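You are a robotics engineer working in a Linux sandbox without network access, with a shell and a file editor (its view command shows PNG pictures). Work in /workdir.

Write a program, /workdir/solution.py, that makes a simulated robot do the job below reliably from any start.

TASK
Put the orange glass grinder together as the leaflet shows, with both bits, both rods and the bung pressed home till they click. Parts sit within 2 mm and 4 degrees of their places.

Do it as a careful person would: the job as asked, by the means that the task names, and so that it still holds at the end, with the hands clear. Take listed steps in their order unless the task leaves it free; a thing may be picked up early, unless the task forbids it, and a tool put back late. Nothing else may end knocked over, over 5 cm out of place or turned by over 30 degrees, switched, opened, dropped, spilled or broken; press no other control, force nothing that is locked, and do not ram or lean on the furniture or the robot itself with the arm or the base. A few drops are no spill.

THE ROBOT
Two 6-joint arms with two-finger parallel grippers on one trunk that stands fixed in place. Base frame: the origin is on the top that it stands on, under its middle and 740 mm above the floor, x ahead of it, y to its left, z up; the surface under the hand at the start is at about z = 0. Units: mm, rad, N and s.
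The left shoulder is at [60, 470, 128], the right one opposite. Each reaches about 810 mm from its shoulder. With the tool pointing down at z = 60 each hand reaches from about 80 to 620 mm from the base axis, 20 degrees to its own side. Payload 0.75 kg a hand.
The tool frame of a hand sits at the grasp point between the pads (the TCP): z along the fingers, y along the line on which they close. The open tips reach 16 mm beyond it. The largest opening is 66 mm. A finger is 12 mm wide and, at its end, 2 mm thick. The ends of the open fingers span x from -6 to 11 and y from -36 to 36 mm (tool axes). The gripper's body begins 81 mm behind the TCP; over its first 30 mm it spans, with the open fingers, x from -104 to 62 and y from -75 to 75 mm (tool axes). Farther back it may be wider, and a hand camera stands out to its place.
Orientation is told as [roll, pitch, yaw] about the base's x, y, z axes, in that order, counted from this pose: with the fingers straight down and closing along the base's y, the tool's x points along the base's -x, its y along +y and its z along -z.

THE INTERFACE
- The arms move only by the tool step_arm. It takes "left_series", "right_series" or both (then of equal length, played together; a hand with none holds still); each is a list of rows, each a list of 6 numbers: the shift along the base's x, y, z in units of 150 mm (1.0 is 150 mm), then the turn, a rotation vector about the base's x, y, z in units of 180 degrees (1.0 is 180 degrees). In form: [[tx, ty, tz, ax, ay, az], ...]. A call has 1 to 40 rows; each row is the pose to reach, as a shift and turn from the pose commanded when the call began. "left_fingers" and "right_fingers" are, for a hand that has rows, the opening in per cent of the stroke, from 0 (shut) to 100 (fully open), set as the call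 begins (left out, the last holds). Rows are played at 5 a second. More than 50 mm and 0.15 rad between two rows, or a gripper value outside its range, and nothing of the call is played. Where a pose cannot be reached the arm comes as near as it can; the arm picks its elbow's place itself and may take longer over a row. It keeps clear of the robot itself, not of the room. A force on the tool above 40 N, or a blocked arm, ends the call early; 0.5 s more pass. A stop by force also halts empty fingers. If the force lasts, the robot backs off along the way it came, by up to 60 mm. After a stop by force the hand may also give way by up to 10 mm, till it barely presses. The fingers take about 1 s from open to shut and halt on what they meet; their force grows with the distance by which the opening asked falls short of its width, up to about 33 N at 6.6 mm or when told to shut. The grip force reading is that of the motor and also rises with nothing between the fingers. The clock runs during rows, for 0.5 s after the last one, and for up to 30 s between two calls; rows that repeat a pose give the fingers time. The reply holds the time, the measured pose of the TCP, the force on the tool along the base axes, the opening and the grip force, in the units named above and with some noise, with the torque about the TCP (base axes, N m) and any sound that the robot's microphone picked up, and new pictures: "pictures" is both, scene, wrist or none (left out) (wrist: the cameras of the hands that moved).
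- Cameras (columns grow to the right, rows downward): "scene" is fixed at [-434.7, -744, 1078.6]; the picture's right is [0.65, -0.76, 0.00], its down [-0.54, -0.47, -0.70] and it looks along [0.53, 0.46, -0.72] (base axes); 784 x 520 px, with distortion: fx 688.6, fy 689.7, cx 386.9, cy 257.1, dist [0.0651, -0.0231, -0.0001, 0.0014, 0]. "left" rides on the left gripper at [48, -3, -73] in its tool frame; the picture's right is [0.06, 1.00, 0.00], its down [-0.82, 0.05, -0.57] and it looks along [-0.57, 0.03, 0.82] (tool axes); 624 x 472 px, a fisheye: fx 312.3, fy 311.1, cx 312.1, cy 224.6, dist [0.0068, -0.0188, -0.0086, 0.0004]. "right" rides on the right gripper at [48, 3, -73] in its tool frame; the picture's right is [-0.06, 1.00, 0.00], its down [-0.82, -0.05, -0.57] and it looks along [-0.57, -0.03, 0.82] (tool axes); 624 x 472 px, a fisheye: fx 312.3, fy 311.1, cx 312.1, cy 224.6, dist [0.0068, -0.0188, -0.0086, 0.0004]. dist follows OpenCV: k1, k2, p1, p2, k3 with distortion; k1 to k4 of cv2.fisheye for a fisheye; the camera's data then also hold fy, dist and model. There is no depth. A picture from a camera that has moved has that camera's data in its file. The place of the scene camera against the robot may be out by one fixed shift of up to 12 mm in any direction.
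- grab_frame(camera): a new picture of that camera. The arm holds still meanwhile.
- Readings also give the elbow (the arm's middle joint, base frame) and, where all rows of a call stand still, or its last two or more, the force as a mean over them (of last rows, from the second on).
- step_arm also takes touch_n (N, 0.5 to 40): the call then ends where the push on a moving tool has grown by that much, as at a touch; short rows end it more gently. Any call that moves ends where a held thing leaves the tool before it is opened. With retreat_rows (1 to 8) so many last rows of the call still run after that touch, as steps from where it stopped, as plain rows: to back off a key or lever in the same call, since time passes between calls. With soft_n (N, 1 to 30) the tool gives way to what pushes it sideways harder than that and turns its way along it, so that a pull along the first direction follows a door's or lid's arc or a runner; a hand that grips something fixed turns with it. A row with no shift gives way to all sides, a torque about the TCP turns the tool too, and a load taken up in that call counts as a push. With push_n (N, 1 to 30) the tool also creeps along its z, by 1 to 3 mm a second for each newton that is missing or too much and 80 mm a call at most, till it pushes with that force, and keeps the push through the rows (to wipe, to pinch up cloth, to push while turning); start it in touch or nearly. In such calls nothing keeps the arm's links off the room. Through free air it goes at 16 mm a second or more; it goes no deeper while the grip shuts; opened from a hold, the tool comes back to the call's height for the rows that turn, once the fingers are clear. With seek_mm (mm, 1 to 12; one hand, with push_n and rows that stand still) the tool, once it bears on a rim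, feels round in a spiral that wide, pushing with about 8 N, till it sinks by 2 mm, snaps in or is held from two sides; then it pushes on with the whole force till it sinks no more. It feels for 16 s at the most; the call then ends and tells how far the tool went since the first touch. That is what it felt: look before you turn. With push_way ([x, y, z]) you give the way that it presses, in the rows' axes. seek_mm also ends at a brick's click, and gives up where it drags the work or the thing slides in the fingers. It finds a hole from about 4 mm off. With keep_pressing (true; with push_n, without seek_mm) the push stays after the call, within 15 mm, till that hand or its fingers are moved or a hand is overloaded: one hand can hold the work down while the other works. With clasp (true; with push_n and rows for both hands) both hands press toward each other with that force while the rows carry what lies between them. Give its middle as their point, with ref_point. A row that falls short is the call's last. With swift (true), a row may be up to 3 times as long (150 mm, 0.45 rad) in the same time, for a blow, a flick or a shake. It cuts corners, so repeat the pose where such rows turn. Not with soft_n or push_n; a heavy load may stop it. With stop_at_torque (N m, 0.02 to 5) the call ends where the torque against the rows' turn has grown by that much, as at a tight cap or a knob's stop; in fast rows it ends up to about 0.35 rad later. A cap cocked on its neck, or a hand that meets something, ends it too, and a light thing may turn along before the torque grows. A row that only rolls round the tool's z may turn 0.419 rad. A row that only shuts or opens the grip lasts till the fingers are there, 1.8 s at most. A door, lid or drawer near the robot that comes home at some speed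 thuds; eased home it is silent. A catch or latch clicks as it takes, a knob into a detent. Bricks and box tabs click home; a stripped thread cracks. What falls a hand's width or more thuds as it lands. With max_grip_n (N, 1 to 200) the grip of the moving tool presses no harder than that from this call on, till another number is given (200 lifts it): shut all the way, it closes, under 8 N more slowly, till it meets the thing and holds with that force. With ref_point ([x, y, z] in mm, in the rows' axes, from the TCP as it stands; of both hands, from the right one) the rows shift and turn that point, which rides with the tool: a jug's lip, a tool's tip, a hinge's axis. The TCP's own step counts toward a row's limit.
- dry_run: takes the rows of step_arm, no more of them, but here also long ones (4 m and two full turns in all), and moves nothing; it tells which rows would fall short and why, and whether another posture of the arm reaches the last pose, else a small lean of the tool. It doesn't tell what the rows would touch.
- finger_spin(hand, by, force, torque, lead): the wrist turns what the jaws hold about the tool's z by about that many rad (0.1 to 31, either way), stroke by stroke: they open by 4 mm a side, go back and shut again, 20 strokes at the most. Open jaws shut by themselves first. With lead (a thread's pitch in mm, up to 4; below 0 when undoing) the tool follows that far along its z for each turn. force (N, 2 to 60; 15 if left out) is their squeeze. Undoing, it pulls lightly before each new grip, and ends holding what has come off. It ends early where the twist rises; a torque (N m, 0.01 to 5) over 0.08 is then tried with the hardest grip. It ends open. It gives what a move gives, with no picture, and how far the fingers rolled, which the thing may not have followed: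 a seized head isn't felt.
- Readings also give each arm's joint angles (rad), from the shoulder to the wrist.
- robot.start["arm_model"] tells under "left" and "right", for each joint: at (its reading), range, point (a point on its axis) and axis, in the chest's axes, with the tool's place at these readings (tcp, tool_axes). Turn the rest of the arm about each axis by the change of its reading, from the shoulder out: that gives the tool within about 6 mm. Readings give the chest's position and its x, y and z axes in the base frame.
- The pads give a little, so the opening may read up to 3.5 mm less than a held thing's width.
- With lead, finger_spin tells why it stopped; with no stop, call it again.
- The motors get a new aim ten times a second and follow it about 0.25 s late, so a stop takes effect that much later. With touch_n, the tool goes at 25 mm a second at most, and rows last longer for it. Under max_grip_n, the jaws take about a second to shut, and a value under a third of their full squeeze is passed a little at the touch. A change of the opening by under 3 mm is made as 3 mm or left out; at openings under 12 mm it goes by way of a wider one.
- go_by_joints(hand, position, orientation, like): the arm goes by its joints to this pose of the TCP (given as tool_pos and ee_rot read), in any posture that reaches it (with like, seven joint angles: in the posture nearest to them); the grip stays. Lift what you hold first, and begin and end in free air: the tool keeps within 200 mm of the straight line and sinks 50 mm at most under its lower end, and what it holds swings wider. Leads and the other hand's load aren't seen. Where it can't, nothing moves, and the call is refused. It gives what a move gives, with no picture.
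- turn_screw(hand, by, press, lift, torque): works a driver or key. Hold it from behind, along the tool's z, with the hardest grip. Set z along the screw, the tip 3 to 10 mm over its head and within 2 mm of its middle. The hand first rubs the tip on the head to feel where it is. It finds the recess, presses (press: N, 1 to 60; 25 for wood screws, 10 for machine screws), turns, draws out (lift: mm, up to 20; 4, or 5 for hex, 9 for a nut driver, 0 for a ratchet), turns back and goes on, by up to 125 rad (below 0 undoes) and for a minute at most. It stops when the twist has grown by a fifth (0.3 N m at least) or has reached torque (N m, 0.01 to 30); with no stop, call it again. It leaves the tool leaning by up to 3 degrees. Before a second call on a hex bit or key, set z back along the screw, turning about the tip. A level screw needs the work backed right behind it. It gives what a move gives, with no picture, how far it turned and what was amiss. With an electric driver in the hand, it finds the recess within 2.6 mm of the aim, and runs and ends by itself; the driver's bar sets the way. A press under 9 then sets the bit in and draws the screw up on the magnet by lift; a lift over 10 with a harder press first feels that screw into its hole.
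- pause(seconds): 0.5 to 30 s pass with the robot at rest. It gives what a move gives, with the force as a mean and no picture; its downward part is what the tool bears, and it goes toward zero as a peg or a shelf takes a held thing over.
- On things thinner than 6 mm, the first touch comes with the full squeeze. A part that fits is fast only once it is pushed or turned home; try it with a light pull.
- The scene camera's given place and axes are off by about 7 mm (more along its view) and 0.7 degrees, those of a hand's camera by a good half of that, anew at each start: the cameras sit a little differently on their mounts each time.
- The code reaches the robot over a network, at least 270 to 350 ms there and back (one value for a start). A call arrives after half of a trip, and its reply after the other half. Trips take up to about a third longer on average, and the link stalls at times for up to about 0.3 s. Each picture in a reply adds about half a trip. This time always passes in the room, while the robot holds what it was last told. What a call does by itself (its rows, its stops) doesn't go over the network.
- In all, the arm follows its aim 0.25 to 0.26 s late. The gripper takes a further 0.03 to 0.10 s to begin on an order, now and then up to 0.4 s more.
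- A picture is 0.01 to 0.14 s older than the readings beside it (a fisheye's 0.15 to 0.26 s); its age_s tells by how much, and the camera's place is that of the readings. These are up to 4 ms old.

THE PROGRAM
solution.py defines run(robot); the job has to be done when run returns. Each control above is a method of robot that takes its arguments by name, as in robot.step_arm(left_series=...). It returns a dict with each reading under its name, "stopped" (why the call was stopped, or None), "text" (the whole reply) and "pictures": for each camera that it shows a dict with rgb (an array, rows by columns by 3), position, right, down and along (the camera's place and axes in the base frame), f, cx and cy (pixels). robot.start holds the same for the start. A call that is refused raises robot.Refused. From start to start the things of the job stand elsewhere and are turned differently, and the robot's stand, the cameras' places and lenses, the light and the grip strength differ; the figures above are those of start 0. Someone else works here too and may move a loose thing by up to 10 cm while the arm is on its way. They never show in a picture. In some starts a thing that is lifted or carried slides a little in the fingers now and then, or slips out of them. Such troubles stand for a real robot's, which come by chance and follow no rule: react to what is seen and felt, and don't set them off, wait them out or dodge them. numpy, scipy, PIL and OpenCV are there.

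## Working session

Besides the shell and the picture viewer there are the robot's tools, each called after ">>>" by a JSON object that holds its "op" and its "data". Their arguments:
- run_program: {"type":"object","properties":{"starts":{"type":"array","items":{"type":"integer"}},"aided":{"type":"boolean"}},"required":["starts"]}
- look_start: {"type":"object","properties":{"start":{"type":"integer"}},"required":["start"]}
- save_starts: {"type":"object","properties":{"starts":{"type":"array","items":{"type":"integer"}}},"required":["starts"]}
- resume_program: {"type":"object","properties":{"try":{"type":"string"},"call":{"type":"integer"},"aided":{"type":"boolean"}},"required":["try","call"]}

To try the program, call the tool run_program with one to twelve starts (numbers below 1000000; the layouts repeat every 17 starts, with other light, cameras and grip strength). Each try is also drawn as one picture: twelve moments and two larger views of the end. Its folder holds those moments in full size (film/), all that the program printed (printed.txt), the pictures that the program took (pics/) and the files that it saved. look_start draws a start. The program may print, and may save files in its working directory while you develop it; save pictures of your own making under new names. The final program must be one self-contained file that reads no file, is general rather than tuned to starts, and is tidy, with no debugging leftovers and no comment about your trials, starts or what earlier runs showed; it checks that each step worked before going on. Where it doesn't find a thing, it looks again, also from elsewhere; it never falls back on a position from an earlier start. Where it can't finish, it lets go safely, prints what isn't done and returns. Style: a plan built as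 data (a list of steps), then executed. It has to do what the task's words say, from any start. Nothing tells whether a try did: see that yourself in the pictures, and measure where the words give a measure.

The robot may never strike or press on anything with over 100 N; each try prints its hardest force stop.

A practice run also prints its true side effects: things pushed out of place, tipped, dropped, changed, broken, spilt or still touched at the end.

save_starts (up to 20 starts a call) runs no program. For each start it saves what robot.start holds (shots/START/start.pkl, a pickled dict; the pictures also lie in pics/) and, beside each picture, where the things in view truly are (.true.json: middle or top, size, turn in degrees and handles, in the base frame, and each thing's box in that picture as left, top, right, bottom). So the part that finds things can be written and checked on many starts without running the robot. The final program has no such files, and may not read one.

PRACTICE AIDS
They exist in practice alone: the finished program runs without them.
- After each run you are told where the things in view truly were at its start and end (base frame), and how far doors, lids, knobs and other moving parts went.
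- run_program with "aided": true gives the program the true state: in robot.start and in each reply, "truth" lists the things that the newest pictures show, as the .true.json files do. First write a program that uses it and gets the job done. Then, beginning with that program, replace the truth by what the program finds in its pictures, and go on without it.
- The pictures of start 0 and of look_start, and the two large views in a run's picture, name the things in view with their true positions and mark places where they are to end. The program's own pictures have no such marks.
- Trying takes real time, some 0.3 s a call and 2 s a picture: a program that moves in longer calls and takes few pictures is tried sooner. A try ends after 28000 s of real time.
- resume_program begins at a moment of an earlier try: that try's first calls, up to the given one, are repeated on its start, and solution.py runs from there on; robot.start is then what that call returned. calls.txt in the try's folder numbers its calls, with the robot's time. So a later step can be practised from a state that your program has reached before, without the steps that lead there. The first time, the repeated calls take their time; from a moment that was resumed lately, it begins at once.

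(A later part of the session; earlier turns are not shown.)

```bash
cd /workdir/dev && ls -la && wc -l p*.py && cat p00_head.py p10_shape.py
```

```text
total 664
drwxr-xr-x 2 agent agent   4096 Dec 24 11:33 .
drwxr-xr-x 8 agent agent   4096 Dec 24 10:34 ..
-rw-r--r-- 1 agent agent   1047 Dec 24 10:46 an1.py
-rw-r--r-- 1 agent agent   1696 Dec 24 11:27 col.py
-rw-r--r-- 1 agent agent   1878 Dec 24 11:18 core.py
-rw-r--r-- 1 agent agent    936 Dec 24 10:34 e1.py
-rw-r--r-- 1 agent agent   1818 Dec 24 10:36 e2.py
-rw-r--r-- 1 agent agent   1038 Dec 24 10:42 e3.py
-rw-r--r-- 1 agent agent   1510 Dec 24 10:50 e4.py
-rw-r--r-- 1 agent agent   1140 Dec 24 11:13 e5.py
-rw-r--r-- 1 agent agent   1373 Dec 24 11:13 fake.py
-rw-r--r-- 1 agent agent   5921 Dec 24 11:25 fing.pkl
-rw-r--r-- 1 agent agent   1458 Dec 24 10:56 fing0.py
-rw-r--r-- 1 agent agent    637 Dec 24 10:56 fing1.py
-rw-r--r-- 1 agent agent   3208 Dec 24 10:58 fing2.py
-rw-r--r-- 1 agent agent    920 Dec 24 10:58 fing3.py
-rw-r--r-- 1 agent agent 177493 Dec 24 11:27 fits0.pkl
-rw-r--r-- 1 agent agent   3378 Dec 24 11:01 kcal.py
-rw-r--r-- 1 agent agent   2073 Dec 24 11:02 kcal2.py
-rw-r--r-- 1 agent agent   1212 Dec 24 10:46 kin.py
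-rw-r--r-- 1 agent agent 286830 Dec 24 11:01 kobs.pkl
-rw-r--r-- 1 agent agent   1406 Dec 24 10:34 lib0.py
-rw-r--r-- 1 agent agent   2070 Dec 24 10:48 meas0.py
-rw-r--r-- 1 agent agent   5512 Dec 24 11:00 meas1.py
-rw-r--r-- 1 agent agent   5946 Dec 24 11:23 meas2.py
-rwxr-xr-x 1 agent agent     78 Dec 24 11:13 mk.sh
-rw-r--r-- 1 agent agent   1687 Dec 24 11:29 p00_head.py
-rw-r--r-- 1 agent agent   7926 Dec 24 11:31 p10_shape.py
-rw-r--r-- 1 agent agent   6385 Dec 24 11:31 p15_parts.py
-rw-r--r-- 1 agent agent  14085 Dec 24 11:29 p20_picture.py
-rw-r--r-- 1 agent agent   2194 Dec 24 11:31 p30_hand.py
-rw-r--r-- 1 agent agent   5555 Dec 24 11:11 p40_arm.py
-rw-r--r-- 1 agent agent   5112 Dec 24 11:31 p50_belief.py
-rw-r--r-- 1 agent agent  10177 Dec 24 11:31 p55_view.py
-rw-r--r-- 1 agent agent   5025 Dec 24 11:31 p60_room.py
-rw-r--r-- 1 agent agent   1866 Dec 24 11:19 replay0.py
-rw-r--r-- 1 agent agent   2178 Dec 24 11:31 replay1.py
-rw-r--r-- 1 agent agent   1985 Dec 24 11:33 replay2.py
-rw-r--r-- 1 agent agent    653 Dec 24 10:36 view.py
-rw-r--r-- 1 agent agent   3008 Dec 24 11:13 x_rig.py
   69 p00_head.py
  151 p10_shape.py
  169 p15_parts.py
  258 p20_picture.py
   41 p30_hand.py
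  118 p40_arm.py
  113 p50_belief.py
  172 p55_view.py
   91 p60_room.py
 1182 total
import functools
import itertools

import cv2
import numpy as np
from scipy.ndimage import gaussian_filter1d
from scipy.spatial.transform import Rotation

DEG = np.pi / 180
EX, EY, EZ = np.eye(3)


# ------------------------------------------------------------------ geometry

def turn(vector):
    """Rotation matrix of a rotation vector."""
    return cv2.Rodrigues(np.asarray(vector, float))[0]


def frame(position=(0, 0, 0), rotation=None):
    T = np.eye(4)
    T[:3, 3] = position
    if rotation is not None:
        T[:3, :3] = rotation
    return T


def inverse(T):
    return frame(-T[:3, :3].T @ T[:3, 3], T[:3, :3].T)


def apply(T, points):
    return np.asarray(points, float) @ T[:3, :3].T + T[:3, 3]


def nudge(T, d):
    """T shifted by d[:3] and turned by d[3:], both in its own axes."""
    return T @ frame(d[:3], turn(d[3:]))


def offset(A, B):
    """The d for which nudge(A, d) is B."""
    T = inverse(A) @ B
    return np.r_[T[:3, 3], Rotation.from_matrix(T[:3, :3]).as_rotvec()]


def skew(v):
    return np.array([[0, -v[2], v[1]], [v[2], 0, -v[0]], [-v[1], v[0], 0.0]])


def carry(T):
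    """Matrix that turns a nudge of a frame into the nudge of a frame riding on it at T."""
    R = T[:3, :3].T
    return np.block([[R, -R @ skew(T[:3, 3])], [np.zeros((3, 3)), R]])


def unit(v):
    v = np.asarray(v, float)
    return v / np.maximum(np.linalg.norm(v, axis=-1, keepdims=True), 1e-12)


def angle_between(a, b):
    return float(np.arccos(np.clip(unit(a) @ unit(b), -1, 1)))


def spread(*sigmas):
    """Covariance of a pose from three sigmas in mm and three in degrees."""
    return np.diag(np.square(np.array(sigmas) * [1, 1, 1, DEG, DEG, DEG]))


# ------------------------------------------------------------------ shapes

# Colours of lit tops, and by what factors they may look darker or lighter.
COLOURS = dict(table=(75, 114, 110, 0.4, 1.5), orange=(166, 90, 52, 0.35, 1.5), white=(160, 160, 145, 0.48, 1.8),
               black=(52, 53, 50, 0.0, 1.55), grey=(100, 100, 90, 0.5, 2.5), grit=(85, 90, 78, 0.4, 2.5),
               red=(124, 36, 29, 0.3, 1.7), yellow=(161, 145, 47, 0.35, 1.6), brass=(130, 102, 33, 0.5, 1.9),
               olive=(55, 58, 16, 0.5, 2.6), steel=(85, 90, 82, 0.4, 2.2), wood=(136, 116, 82, 0.45, 1.6),
               hole=(21, 20, 14, 0.0, 2.5))
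NAMES, DARK = list(COLOURS), 15.0
TONES = np.log(np.array([c[:3] for c in COLOURS.values()]) + DARK)


class Shape:
    """A rigid thing made of boxes and upright cylinders, with sample points on its edges."""

    def __init__(self, pitch):
        self.pitch = pitch
        self.boxes, self.posts, self.limbs, self.panes = [], [], [], []
        self.points, self.tangents, self.inward = np.zeros((3, 0, 3))
        self.trust = np.zeros(0)

    def edge(self, points, tangents, trust, inward=(0, 0, 0)):
        self.points = np.vstack([self.points, points])
        self.tangents = np.vstack([self.tangents, np.broadcast_to(tangents, points.shape)])
        self.inward = np.vstack([self.inward, np.broadcast_to(inward, points.shape)])
        self.trust = np.r_[self.trust, np.broadcast_to(trust, len(points))]

    def stations(self, length):
        n = max(1, int(length / self.pitch + 0.43))
        return (np.arange(n) + 0.5) / n

    def line(self, a, b, trust=1.0):
        a, b = np.array(a, float), np.array(b, float)
        self.edge(a + np.outer(self.stations(np.linalg.norm(b - a)), b - a), unit(b - a), trust)

    def ring(self, x, y, z, r, trust=1.0):
        a = 2 * np.pi * self.stations(2 * np.pi * r * max(1, self.pitch / 1.5))
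        c, s = np.cos(a), np.sin(a)
        self.edge(np.c_[x + r * c, y + r * s, z + 0 * a], np.c_[-s, c, 0 * a], trust)

    def box(self, xs, ys, zs, colour, trust=1.0, foot=0.0):
        xs, ys = sorted(xs), sorted(ys)
        self.boxes.append(np.r_[xs[0], ys[0], zs[0], xs[1], ys[1], zs[1], NAMES.index(colour)])
        corners = [(xs[0], ys[0]), (xs[1], ys[0]), (xs[1], ys[1]), (xs[0], ys[1])]
        for a, b in zip(corners, corners[1:] + corners[:1]):
            if trust:
                self.line(a + (zs[1],), b + (zs[1],), trust)
                self.line(a + (zs[0],), a + (zs[1],), trust)
            if foot:
                self.line(a + (zs[0],), b + (zs[0],), foot)

    def post(self, x, y, r, zs, colour, trust=1.0, foot=0.0, side=None):
        self.posts.append(np.r_[x, y, r, zs, NAMES.index(colour)])
        side = trust if side is None else side
        if trust:
            self.ring(x, y, zs[1], r, trust)
        if foot:
            self.ring(x, y, zs[0], r, foot)
        if side:
            for s in self.stations((zs[1] - zs[0]) * max(1, self.pitch / 1.5)):
                self.limbs.append((x, y, zs[0] + s * (zs[1] - zs[0]), r, side))

    def hole(self, x, y, r, z, colour="hole", trust=1.0):
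        self.post(x, y, r, (z - 0.3, z + 0.01), colour, trust, side=0)

    def spot(self, x, y, z, half, trust):
        """A dark square printed on a light top."""
        for way in (EX, EY, -EX, -EY):
            self.edge(np.array([[x, y, z]]) + half * way, np.cross(EZ, way), trust, -way)

    def take_in(self, other, shift):
        """Adds another shape, shifted."""
        x, y, z = shift
        self.boxes += [b + [x, y, z, x, y, z, 0] for b in other.boxes]
        self.posts += [p + [x, y, 0, z, z, 0] for p in other.posts]
        self.limbs += [np.add(limb, [x, y, z, 0, 0]) for limb in other.limbs]
        self.edge(other.points + shift, other.tangents, other.trust, other.inward)

    def samples(self, eye):
        """Edge points as seen from eye: places, tangents, the way into printed squares, weights."""
        points, tangents, inward, trust = [self.points], [self.tangents], [self.inward], [self.trust]
        if self.limbs:
            limbs = np.array(self.limbs)
            to_eye = eye[:2] - limbs[:, :2]
            ratio = limbs[:, 3] / np.maximum(np.linalg.norm(to_eye, axis=1), 1e-6)
            for sign in (1, -1):
                a = np.arctan2(to_eye[:, 1], to_eye[:, 0]) + sign * np.arccos(np.minimum(ratio, 1))
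                points.append(limbs[:, :3] + limbs[:, 3:4] * np.c_[np.cos(a), np.sin(a), 0 * a])
                tangents.append(np.tile(EZ, (len(a), 1)))
                inward.append(np.zeros((len(a), 3)))
                trust.append(limbs[:, 4] * (ratio < 0.6))
        return [np.concatenate(v) for v in (points, tangents, inward, trust)]

    def bounds(self):
        """The lowest and the highest corner of a box round the thing."""
        corners = [b[i:i + 3] for b in self.boxes + self.panes for i in (0, 3)]
        corners += [np.r_[p[:2] + sign * p[2], p[4 if sign > 0 else 3]] for p in self.posts for sign in (-1, 1)]
        return np.min(corners or self.points, 0), np.max(corners or self.points, 0)

    def distance(self, points):
        """How far the points lie outside the thing."""
        best = np.full(len(points), np.inf)
        gaps = [np.maximum(b[:3] - points, points - b[3:6]) for b in self.boxes + self.panes]
        gaps += [np.c_[np.hypot(*(points[:, :2] - p[:2]).T) - p[2], np.maximum(p[3] - points[:, 2], points[:, 2] - p[4])]
                 for p in self.posts]
        for gap in gaps:
            best = np.minimum(best, np.linalg.norm(np.maximum(gap, 0), axis=1) + np.minimum(gap.max(1), 0))
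        return best

    def cast(self, eye, rays, shrink=0.0):
        """First hits of rays from eye: distances, normals, colour numbers."""
        n = len(rays)
        rays = np.where(np.abs(rays) < 1e-9, 1e-9, rays)
        best, normal, colour = np.full(n, np.inf), np.zeros((n, 3)), np.zeros(n, int)
        for b in self.boxes:
            t0, t1 = (b[:3] + shrink - eye) / rays, (b[3:6] - shrink - eye) / rays
            near = np.minimum(t0, t1)
            t = near.max(1)
            hit = (t < np.maximum(t0, t1).min(1)) & (t > 0) & (t < best)
            best[hit], colour[hit] = t[hit], b[6]
            normal[hit] = -np.sign(rays[hit]) * (near[hit] == t[hit, None])
        flat = np.sum(rays[:, :2] ** 2, 1)
        for p in self.posts:
            o = eye[:2] - p[:2]
            mid = -(rays[:, :2] @ o) / flat
            square = mid ** 2 - (o @ o - (p[2] - shrink) ** 2) / flat
            half = np.sqrt(np.maximum(square, 0))
            t0, t1 = (p[3] + shrink - eye[2]) / rays[:, 2], (p[4] - shrink - eye[2]) / rays[:, 2]
            t = np.maximum(mid - half, np.minimum(t0, t1))
            hit = (square > 0) & (t < np.minimum(mid + half, np.maximum(t0, t1))) & (t > 0) & (t < best)
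            best[hit], colour[hit] = t[hit], p[5]
            wall = np.c_[(o + t[hit, None] * rays[hit, :2]) / p[2], np.zeros(hit.sum())]
            normal[hit] = np.where((t == mid - half)[hit, None], wall, -np.sign(rays[hit, 2:]) * EZ)
        return best, normal, colour


def cast_all(bodies, rays, shrink=0.0):
    """First hits of camera rays on (shape, pose in the camera) pairs; a miss has the table's colour."""
    n = len(rays)
    best, normal, colour = np.full(n, np.inf), np.zeros((n, 3)), np.zeros(n, int)
    for shape, T in bodies:
        low, high = shape.bounds
        middle = apply(T, (low + high) / 2)
        near = np.flatnonzero(middle @ middle - np.maximum(rays @ middle, 0) ** 2 < np.sum((high - low + 2 - 2 * shrink) ** 2) / 4)
        if len(near):
            t, normals, colours = shape.cast(inverse(T)[:3, 3], rays[near] @ T[:3, :3], shrink)
            hit = t < best[near]
            best[near[hit]], normal[near[hit]], colour[near[hit]] = t[hit], normals[hit] @ T[:3, :3].T, colours[hit]
    return best, normal, colour
```

```bash
cd /workdir/dev && cat p15_parts.py p20_picture.py
```

```text
# ------------------------------------------------------------------ the things of the job

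TOP, STAND_TOP = 72.0, 18.0  # heights of the motor base's top and of the stand
LEDGE, PLATE = 18.5, 6.6  # height of the pan's ledges, thickness of the grid
SHAFT, SOCKET_X, SOCKET_Y = (0, 5), 60, 78


def base_shape():
    s = Shape(4.0)
    s.box((-84.7, 84.7), (-94.8, 94.8), (5, TOP), "orange", foot=0.3)
    for k in (1, -1):
        s.box((k * 69, k * 75.8), (-30, 0), (TOP, TOP + 5.9), "orange", foot=0.5)
        s.box((-15, 15), (k * 69 - 15, k * 75.8 - 15), (TOP, TOP + 5.9), "orange", foot=0.5)
        s.hole(k * SOCKET_X, SOCKET_Y, 5.65, TOP)
    s.post(*SHAFT, 5.95, (TOP, TOP + 21.5), "steel", foot=0.5)
    s.post(*SHAFT, 4, (TOP, TOP + 52.5), "steel", trust=0.3, side=1)
    return s


def pan_shape():
    s = Shape(3.0)
    s.box((-67.9, 67.9), (-67.9, 67.9), (0, 3.6), "black", trust=0, foot=0.3)
    for k in (1, -1):
        s.box((k * 65.15, k * 67.9), (-67.9, 67.9), (0, 25.3), "black")
        s.box((-67.9, 67.9), (k * 65.15, k * 67.9), (0, 25.3), "black")
        s.box((k * 59.3, k * 65.15), (-65.15, 65.15), (3.6, LEDGE), "black", foot=0.5)
        s.line((-65, k * 65.15, 3.6), (65, k * 65.15, 3.6), 0.5)
    s.post(0, 20, 9.4, (3.6, 16), "black", foot=0.5)
    s.hole(0, 20, 7.1, 16)
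    return s


def grid_shape():
    s = Shape(3.0)
    s.box((-64.2, 64.2), (-64.2, 9.4), (0, PLATE), "white", foot=0.3)
    s.box((-64.2, 64.2), (44.6, 64.2), (0, PLATE), "white", foot=0.3)
    for k in (1, -1):
        s.box((k * 10.6, k * 64.2), (9.4, 30.4), (0, PLATE), "white", foot=0.3)
        s.box((k * 13.6, k * 64.2), (30.4, 44.6), (0, PLATE), "white", foot=0.3)
        s.box((k * 59.6, k * 62.8), (-44.8, 44.8), (PLATE, 22.5), "white")
    s.hole(36, -40, 5.95, PLATE)
    for i, j in itertools.product(range(-6, 7), repeat=2):
        if not (abs(i) <= 1 <= j <= 5 or abs(i) == 2 and 3 <= j <= 5 or 3 <= i <= 5 and -5 <= j <= -4):
            s.spot(9 * i, 9 * j, PLATE + 0.18, 2.95, 0.5)
    return s


def sponge_shape():
    s = Shape(1.5)
    s.box((-12, 12), (-5.2, 5.2), (0, 46), "yellow", trust=0.5, foot=0.5)
    s.box((-13, 13), (-6.5, 6.5), (1.5, 44.5), "yellow", foot=1)
    return s


def bung_shape():
    s = Shape(1.5)
    s.post(0, 0, 4.2, (0, 1.2), "red", trust=0, foot=0.3)
    s.post(0, 0, 5.4, (1.2, 7), "red", trust=0, foot=0.5, side=0.5)
    s.post(0, 0, 11, (7, 17.4), "red", foot=1)
    s.post(0, 0, 9.7, (17.4, 19), "red", trust=0.5, side=0)
    return s


def large_bit_shape():
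    s = Shape(1.5)
    s.post(0, 0, 9.45, (0, 2), "olive", trust=0.3, foot=1, side=1)
    s.post(0, 0, 9.45, (2, 16.8), "grit")
    s.post(0, 0, 9.45, (16.8, 21.98), "olive", trust=0, side=1)
    s.hole(0, 0, 9.45, 21.98, "brass")
    s.hole(0, 0, 4.3, 22)
    return s


def small_bit_shape():
    s = Shape(1.5)
    s.post(0, 0, 7.05, (0, 14), "olive", trust=0, foot=1, side=1)
    s.hole(0, 0, 7.05, 14, "brass")
    s.post(0, 0, 2.9, (15.9, 28.6), "grit", foot=0.5)
    return s


def rod_shape():
    s = Shape(1.5)
    s.post(0, 0, 5, (1.5, 14), "steel", trust=0, foot=0.3, side=1)
    s.post(0, 0, 3.5, (0, 1.5), "steel", trust=0, foot=0.3)
    s.post(0, 0, 7.95, (14, 24), "black", foot=1)
    s.post(0, 0, 4.97, (24, 71.5), "steel", trust=0, foot=0.5, side=1)
    s.post(0, 0, 3.3, (71.5, 75), "steel", trust=0.5, side=0)
    return s


def shield_shape():
    s = Shape(2.0)
    for k in (1, -1):
        s.post(k * SOCKET_X, 0, 8.8, (0, 32), "black", foot=1)
        s.hole(k * SOCKET_X, 0, 5.6, 32, trust=0.3)
    s.box((-51.9, 51.9), (-2.5, 2.5), (95, 102), "black", foot=1)
    s.panes.append(np.array([-52, -2, 0, 52, 2, 96]))
    return s


def stand_shape(*load):
    s = Shape(3.0)
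    for shape, shift in load:
        s.take_in(shape, shift)
    s.box((-169.6, 169.6), (-29.8, 29.8), (0, STAND_TOP - 0.4), "wood", foot=0.3)
    for x in (40, 90, 140):
        s.hole(x, 0, 5.9, STAND_TOP - 0.3)
    for x in (-140, -20):
        s.post(x, 0, 4.5, (STAND_TOP, 32), "wood", trust=0.3)
    return s


def leaflet_shape():
    """The sheet and its prop, in the axes of the leaning sheet."""
    s = Shape(8.0)
    s.box((-210, 210), (-2, 0), (0, 297), "white", foot=1)
    s.panes.append(np.array([-210, 0, -90, 210, 170, 297]))
    return s


def fixed_shape():
    """The robot's mast and the feet of its arms."""
    s = Shape(50)
    s.post(0, 0, 60, (0, 70), "black", trust=0)
    s.post(0, 0, 40, (0, 1000), "black", trust=0)
    for side in (1, -1):
        s.post(60, side * 470, 115, (0, 30), "black", trust=0)
        s.post(60, side * 470, 70, (0, 165), "black", trust=0)
    return s


def resting(shape, axis, angle):
    """The pose in which the shape lies on a level top when tipped by that many degrees."""
    R = turn(axis * angle * DEG)
    return frame((0, 0, -min(shape.points @ R[2])), R)


class Kind:
    """What is known of a thing: its shape, its telling colours, how often it repeats round its
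    axis (0 if round), and the ways in which it can lie besides standing upright."""

    def __init__(self, shape, colours, repeats, tipped=(), upright=np.eye(4)):
        self.shape, self.colours, self.repeats = shape, colours, repeats
        self.rests = [upright] + [resting(shape, axis, angle) for axis, angle in tipped]
        self.middle, self.size = np.mean(shape.bounds, 0), np.ptp(shape.bounds, axis=0)


YELLOWS = ["yellow", "brass", "olive"]
ROD = Kind(rod_shape(), ["steel", "black"], 0, [(EX, 93.5)])
KINDS = {
    "base": Kind(base_shape(), ["orange"], 1),
    "stand": Kind(stand_shape(), ["wood"], 1),
    "leaflet": Kind(leaflet_shape(), ["white"], 1, upright=frame(rotation=turn(-27 * DEG * EX))),
    "pan": Kind(pan_shape(), ["black"], 1),
    "grid": Kind(grid_shape(), ["white"], 1),
    "shield": Kind(shield_shape(), ["black"], 2, [(EX, 94)]),
    "sponge": Kind(sponge_shape(), YELLOWS, 2, [(EX, 90), (EY, 90)]),
    "large bit": Kind(large_bit_shape(), YELLOWS, 0, [(EX, 90), (EX, 180)]),
    "small bit": Kind(small_bit_shape(), YELLOWS, 0, [(EX, 90)]),
    "bung": Kind(bung_shape(), ["red"], 0, [(EX, 46), (EX, 90), (EX, 180)]),
    "first rod": ROD,
    "second rod": ROD,
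}
ON_STAND = {"first rod": (90, 0, 4), "second rod": (40, 0, 4), "shield": (-80, 0, STAND_TOP)}
LOADED_STAND = stand_shape(*[(KINDS[name].shape, shift) for name, shift in ON_STAND.items()])
FIXED = fixed_shape()

# ------------------------------------------------------------------ pictures


class Picture:
    """One camera picture with its lens; `clear` marks the pixels that show the room."""

    def __init__(self, data, gain=1.0):
        self.rgb = (np.asarray(data["rgb"]) * np.float32(gain)).astype(np.float32)
        self.maps = {}
        self.focal = np.array([data["f"], data.get("fy", data["f"])])
        self.centre = np.array([data["cx"], data["cy"]])
        self.dist = np.array(data.get("dist", [0, 0, 0, 0, 0]), float)
        self.fisheye = data.get("model") == "fisheye"
        axes = np.array([data["right"], data["down"], data["along"]], float).T
        self.read = frame(data["position"], Rotation.from_matrix(axes).as_matrix())
        rows, columns = self.rgb.shape[:2]
        self.clear = np.zeros((rows, columns), np.uint8)
        self.clear[3:-3, 3:-3] = 1
        if self.fisheye:
            v, u = np.mgrid[:rows, :columns]
            self.clear[np.hypot(u - self.centre[0], v - self.centre[1]) > 0.98 * self.focal[0]] = 0

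    def bend(self, t):
        k, s = self.dist, t * t
        if self.fisheye:
            return t * (1 + s * (k[0] + s * (k[1] + s * (k[2] + s * k[3]))))
        return t * (1 + s * (k[0] + s * k[1]))

    def project(self, P):
        r = np.maximum(np.hypot(P[..., 0], P[..., 1]), 1e-9)
        t = np.minimum(np.arctan2(r, P[..., 2]), 1.5 if self.fisheye else 0.9)
        return P[..., :2] * (self.bend(t if self.fisheye else np.tan(t)) / r)[..., None] * self.focal + self.centre

    def rays(self, pixels):
        m = (np.asarray(pixels, float) - self.centre) / self.focal
        r = np.maximum(np.linalg.norm(m, axis=-1, keepdims=True), 1e-9)
        t = np.minimum(r, 1.4)
        for _ in range(6):
            t = np.minimum(t + r - self.bend(t), 1.5)
        t = t if self.fisheye else np.arctan(t)
        return np.concatenate([m / r * np.sin(t), np.cos(t)], -1)

    def cells(self, pixels):
        rows, columns = self.clear.shape
        return np.clip(pixels[..., 1] + 0.5, 0, rows - 1).astype(int), np.clip(pixels[..., 0] + 0.5, 0, columns - 1).astype(int)

    def shows(self, pixels):
        return self.clear[self.cells(pixels)] > 0

    def likeness(self, colour):
        """How much each pixel looks like that colour, from 0 to 1."""
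        if colour not in self.maps:
            *rgb, darkest, lightest = COLOURS[colour]
            seen = cv2.GaussianBlur(self.rgb, (3, 3), 0.7)
            level = np.clip(seen @ np.ones(3, np.float32) / sum(rgb), darkest, lightest)
            miss = np.log((seen + DARK) / (level[..., None] * np.float32(rgb) + DARK))
            miss = np.square(miss @ np.float32([[1 / 0.15, 0, 2], [-1 / 0.15, 1 / 0.2, 2], [0, -1 / 0.2, 2]])) @ np.ones(3, np.float32)
            self.maps[colour] = 1 / (1 + miss ** 2)
        return self.maps[colour]

    def colours(self, pixels):
        pixels = pixels.astype(np.float32)
        return cv2.remap(self.rgb, pixels[..., 0], pixels[..., 1], cv2.INTER_CUBIC, borderMode=cv2.BORDER_REPLICATE)


class Outline:
    """The edges of a body that a picture should show, and the edges found near them."""

    WEIGH = np.eye(3) - 0.4 / 3

    def __init__(self, picture, shape, T, others, up):
        self.picture = picture
        points, tangents, inward, trust = shape.samples(inverse(T)[:3, 3])
        P = apply(T, points)
        pixels = picture.project(P)
        along = (picture.project(P + 0.1 * tangents @ T[:3, :3].T) - pixels) / 0.1
        normals = unit(along) @ np.array([[0, 1], [-1, 0]])
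        index = np.flatnonzero((trust > 0) & picture.shows(pixels))
        bodies = [(shape, T)] + others
        depth = cast_all(bodies, unit(P[index]), 0.2)[0]
        index = index[depth > np.linalg.norm(P[index], axis=1) - 0.3]
        sides = []
        for sign in (-1, 1):
            t, normal, colour = cast_all(bodies, picture.rays(pixels[index] + sign * 1.3 * normals[index]))
            shade = np.where(np.isinf(t), 0, np.log(0.6 + 0.4 * np.clip(normal @ up, -0.3, 1)))
            sides.append((np.minimum(t, 1e4), TONES[colour] + shade[:, None]))
        change = sides[1][1] - sides[0][1]
        into = picture.project(P[index] + inward[index] @ T[:3, :3].T) - pixels[index]
        into = np.sum(into * normals[index], 1)
        printed = np.any(inward[index] != 0, axis=1)
        change[printed] = np.outer(np.sign(into[printed]), TONES[NAMES.index("grey")] - TONES[NAMES.index("white")])
        change = change @ self.WEIGH
        size = np.linalg.norm(change, axis=1)
        apart = np.abs(sides[1][0] - sides[0][0]) > 0.03 * sides[0][0]
        keep = np.where(printed, np.abs(into) > 0.6, (size > 0.08) | apart)
        self.index = index = index[keep]
        self.points, self.normals, self.pixels = points[index], normals[index], pixels[index]
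        self.way = unit(change[keep]) * (size[keep] > 0.08)[:, None]
        self.size = size[keep]
        length = np.linalg.norm(along[index], axis=1) * min(shape.pitch, 3.0)
        self.weight = trust[index] * np.minimum(1, length / 4) * np.clip(self.size / 0.4, 0.3, 1)
        self.slopes = self.derivative(T)

    def derivative(self, T):
        """Pixels that each point moves across its edge for a nudge of the body."""
        P = apply(T, self.points)
        moves = [self.picture.project(P + 0.05 * T[:3, k]) - self.picture.project(P - 0.05 * T[:3, k]) for k in range(3)]
        shift = np.stack([np.sum(m * self.normals, 1) for m in moves], 1) / 0.1
        return np.c_[shift, np.cross(self.points, shift)]

    def search(self, reach, count=4):
        """Keeps the best edges within reach pixels of each point: their offsets and strengths."""
        steps = np.arange(-np.ceil(reach) - 3, np.ceil(reach) + 3.1, 0.5)
        spots = self.pixels[:, None] + steps[:, None] * self.normals[:, None]
        along = (self.normals @ np.array([[0, -1], [1, 0]]))[:, None]
        profile = sum(self.picture.colours(spots + k * along) for k in (-1.1, 0, 1.1)) / 3
        slope = gaussian_filter1d(profile, 1.3, axis=1, order=1) * 2
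        level = np.maximum(gaussian_filter1d(profile, 4, axis=1), 0) + DARK
        relative = (slope / level) @ self.WEIGH
        signed = np.einsum("nsc,nc->ns", relative, self.way)
        whole = np.linalg.norm(relative, axis=2)
        strength = np.maximum(signed, 0) / np.maximum(whole, 1e-6)
        strength = np.where(self.size[:, None] > 0.08, 0.25 + 0.75 * strength ** 2, 0.6)
        strength *= whole ** 2 / (whole ** 2 + (0.025 + 0.04 * self.size[:, None]) ** 2)
        sharp = np.linalg.norm(gaussian_filter1d((np.maximum(profile, 0) / 100) ** 2, 1.3, axis=1, order=1), axis=2)
        a, b, c = sharp[:, :-2], sharp[:, 1:-1], sharp[:, 2:]
        peak = (b > a) & (b >= c) & self.picture.shows(spots[:, 1:-1]) & (np.abs(steps[1:-1]) <= reach)
        where = steps[1:-1] + 0.25 * (a - c) / np.minimum(a - 2 * b + c, -1e-9)
        strength = strength[:, 1:-1] * peak
        best = np.argsort(-strength, axis=1)[:, :count]
        self.found = np.take_along_axis(where, best, 1)
        self.strength = np.take_along_axis(strength, best, 1)

    def match(self, moved, sigma):
        """For points moved by so many pixels: the gap to the best edge, and how well it agrees."""
        gaps = self.found - moved[..., None]
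        merit = self.strength * np.exp(-0.5 * (gaps / sigma) ** 2)
        best = merit.argmax(-1)[..., None]
        return np.take_along_axis(gaps, best, -1)[..., 0], np.take_along_axis(merit, best, -1)[..., 0]


class Fit:
    """A body's pose in the camera, fitted to a picture from a guess with that covariance.

    `info` and `pull` are the normal equations of the picture alone, for a nudge of `pose`;
    `score` is the share of the expected edges that was found, `support` their amount.
    """

    NOISE = 0.55

    def __init__(self, picture, shape, guess, covariance, others=(), up=-EZ, slack=None, seed=0):
        self.pose, self.score, self.support = guess, 0.0, 0.0
        self.info, self.pull = np.zeros((6, 6)), np.zeros(6)
        prior = np.linalg.inv(covariance)
        for stage, sigma in enumerate((1.6, 1.1, 0.7, 0.6)):
            self.outline = o = Outline(picture, shape, self.pose, list(others), up)
            if o.weight.sum() < 4:
                self.score = self.support = 0.0
                return
            d = np.zeros(6)
            if stage == 0:
                if slack:
                    covariance = np.linalg.inv(prior + o.slopes.T @ o.slopes / (len(o.slopes) * slack ** 2) * 3)
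                doubt = np.sqrt(np.percentile(np.einsum("ni,ij,nj->n", o.slopes, covariance, o.slopes), 85))
                o.search(np.clip(3 * doubt, 4, 45), 4 if doubt < 4 else 7)
                d = self.explore(o, covariance, doubt, np.random.default_rng(seed))
            else:
                o.search(6 if stage == 1 else 3, 3)
            gone = offset(guess, self.pose)
            for _ in range(6):
                gap, merit = o.match(o.slopes @ d, sigma)
                weighted = o.slopes.T * (o.weight * merit / self.NOISE ** 2)
                self.info, self.pull = weighted @ o.slopes, weighted @ gap
                step = np.linalg.solve(self.info + prior, self.pull - prior @ (gone + d))
                d, self.pull = d + step, self.pull - self.info @ step
            self.pose = nudge(self.pose, d)
        self.gap, self.merit = o.match(o.slopes @ d, 0.9)
        self.support = float(o.weight @ self.merit)
        self.score = self.support / o.weight.sum()

    @staticmethod
    def explore(o, covariance, doubt, rng):
        """The best nudge among many drawn from the covariance and then drawn closer together."""
        if doubt < 0.8:
            return np.zeros(6)
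        pick = rng.permutation(len(o.weight))[:260]
        slopes, weight = o.slopes[pick], o.weight[pick] / o.weight[pick].sum()
        grid = np.arange(-60, 60.1, 0.5)
        gaps = o.found[pick, None] - grid[:, None]
        root = np.linalg.cholesky(covariance)
        draws = 1.3 * rng.standard_normal((2500 if doubt > 2.5 else 500, 6))
        draws[0] = 0
        sigma, scatter = max(1.5, 0.3 * doubt), 0.5
        for stage in range(7):
            table = np.max(o.strength[pick, None] * np.exp(-0.5 * (gaps / sigma) ** 2), axis=2)
            cells = np.clip(np.rint(draws @ (slopes @ root).T * 2 + 120), 0, 240).astype(int)
            value = table[np.arange(len(pick)), cells] @ weight - 0.002 * np.sum(draws ** 2, 1)
            best = draws[np.argsort(-value)[:max(4, 40 >> stage // 2)]]
            draws = np.vstack([best, np.repeat(best, 800 // len(best), 0)])
            draws[len(best):] += scatter * rng.standard_normal((len(draws) - len(best), 6)) * rng.random((len(draws) - len(best), 1))
            sigma, scatter = max(1.1, 0.75 * sigma), 0.7 * scatter
        return root @ best[0]



class Patch:
    """Points on a body with their colours, and points just beside it that should lack these colours."""

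    SPOTS = np.sin(np.random.default_rng(0).uniform(-1.9, 1.9, (420, 3)))

    def __init__(self, picture, shape, T, others=()):
        self.picture, self.pose = picture, T
        low, high = shape.bounds
        rim = np.clip(0.05 * max(high - low), 2.5, 12)
        rays = unit(apply(T, (low + high) / 2 + self.SPOTS * ((high - low) / 2 + rim)))
        depth, _, colour = cast_all([(shape, T)], rays)
        beside = np.isinf(depth)
        depth = np.where(beside, cast_all([(shape, T)], rays, -rim)[0], depth)
        behind, _, backdrop = cast_all(others, rays)
        self.own = [NAMES[i] for i in np.unique(colour[~beside]) if np.mean(colour[~beside] == i) > 0.12]
        keep = np.isfinite(depth) & (depth < behind + rim * beside)
        keep &= ~beside | ~np.isin(backdrop, [NAMES.index(c) for c in self.own])
        self.share = np.sum(keep & ~beside) / max(1, np.sum(~beside))
        self.points = apply(inverse(T), rays[keep] * depth[keep, None])
        self.colour = np.where(beside, -1, colour)[keep]
        self.colour[(self.points[:, 2] > 130) & beside[keep]] = -2

    def judge(self, nudges):
        """For each nudge: its merit, how well the colours agree, and the share of the body in view."""
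        R = self.pose[:3, :3] @ Rotation.from_rotvec(nudges[:, 3:]).as_matrix()
        P = self.points @ R.transpose(0, 2, 1) + apply(self.pose, nudges[:, :3])[:, None]
        v, u = self.picture.cells(self.picture.project(P.astype(np.float32)))
        shown, fits = self.picture.clear[v, u], np.zeros(u.shape)
        inside, beside = self.colour >= 0, self.colour == -1
        for i in np.unique(self.colour[inside]):
            fits[:, self.colour == i] = self.picture.likeness(NAMES[i])[v[:, self.colour == i], u[:, self.colour == i]]
        for colour in self.own:
            fits[:, beside] = np.maximum(fits[:, beside], self.picture.likeness(colour)[v[:, beside], u[:, beside]])
        good, bad = (fits * shown) @ inside, (fits * shown) @ beside
        merit = (good - 0.45 * (shown @ inside.astype(float))) / (1 + inside.sum()) - 0.5 * bad / (1 + beside.sum())
        agreement = good / (1 + shown @ inside.astype(float)) * (1 - bad / (1 + shown @ beside.astype(float)))
        return merit, agreement, self.share * (shown @ inside.astype(float)) / (1 + inside.sum())

    def rate(self):
        return [float(v[0]) for v in self.judge(np.zeros((1, 6)))]

    def search(self, covariance, rounds=6):
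        """The pose of most merit among many drawn from the covariance and then drawn closer together."""
        rng, root = np.random.default_rng(0), np.linalg.cholesky(covariance)
        draws, scatter = 1.3 * rng.standard_normal((300, 6)), 0.6
        draws[0] = 0
        for _ in range(rounds):
            value = self.judge(draws @ root.T)[0] - 0.002 * np.sum(draws ** 2, 1)
            best = draws[np.argsort(-value)[:6]]
            draws = np.vstack([best, np.repeat(best, 18, 0) + scatter * rng.standard_normal((108, 6)) * rng.random((108, 1))])
            scatter *= 0.65
        return nudge(self.pose, root @ best[0])
```

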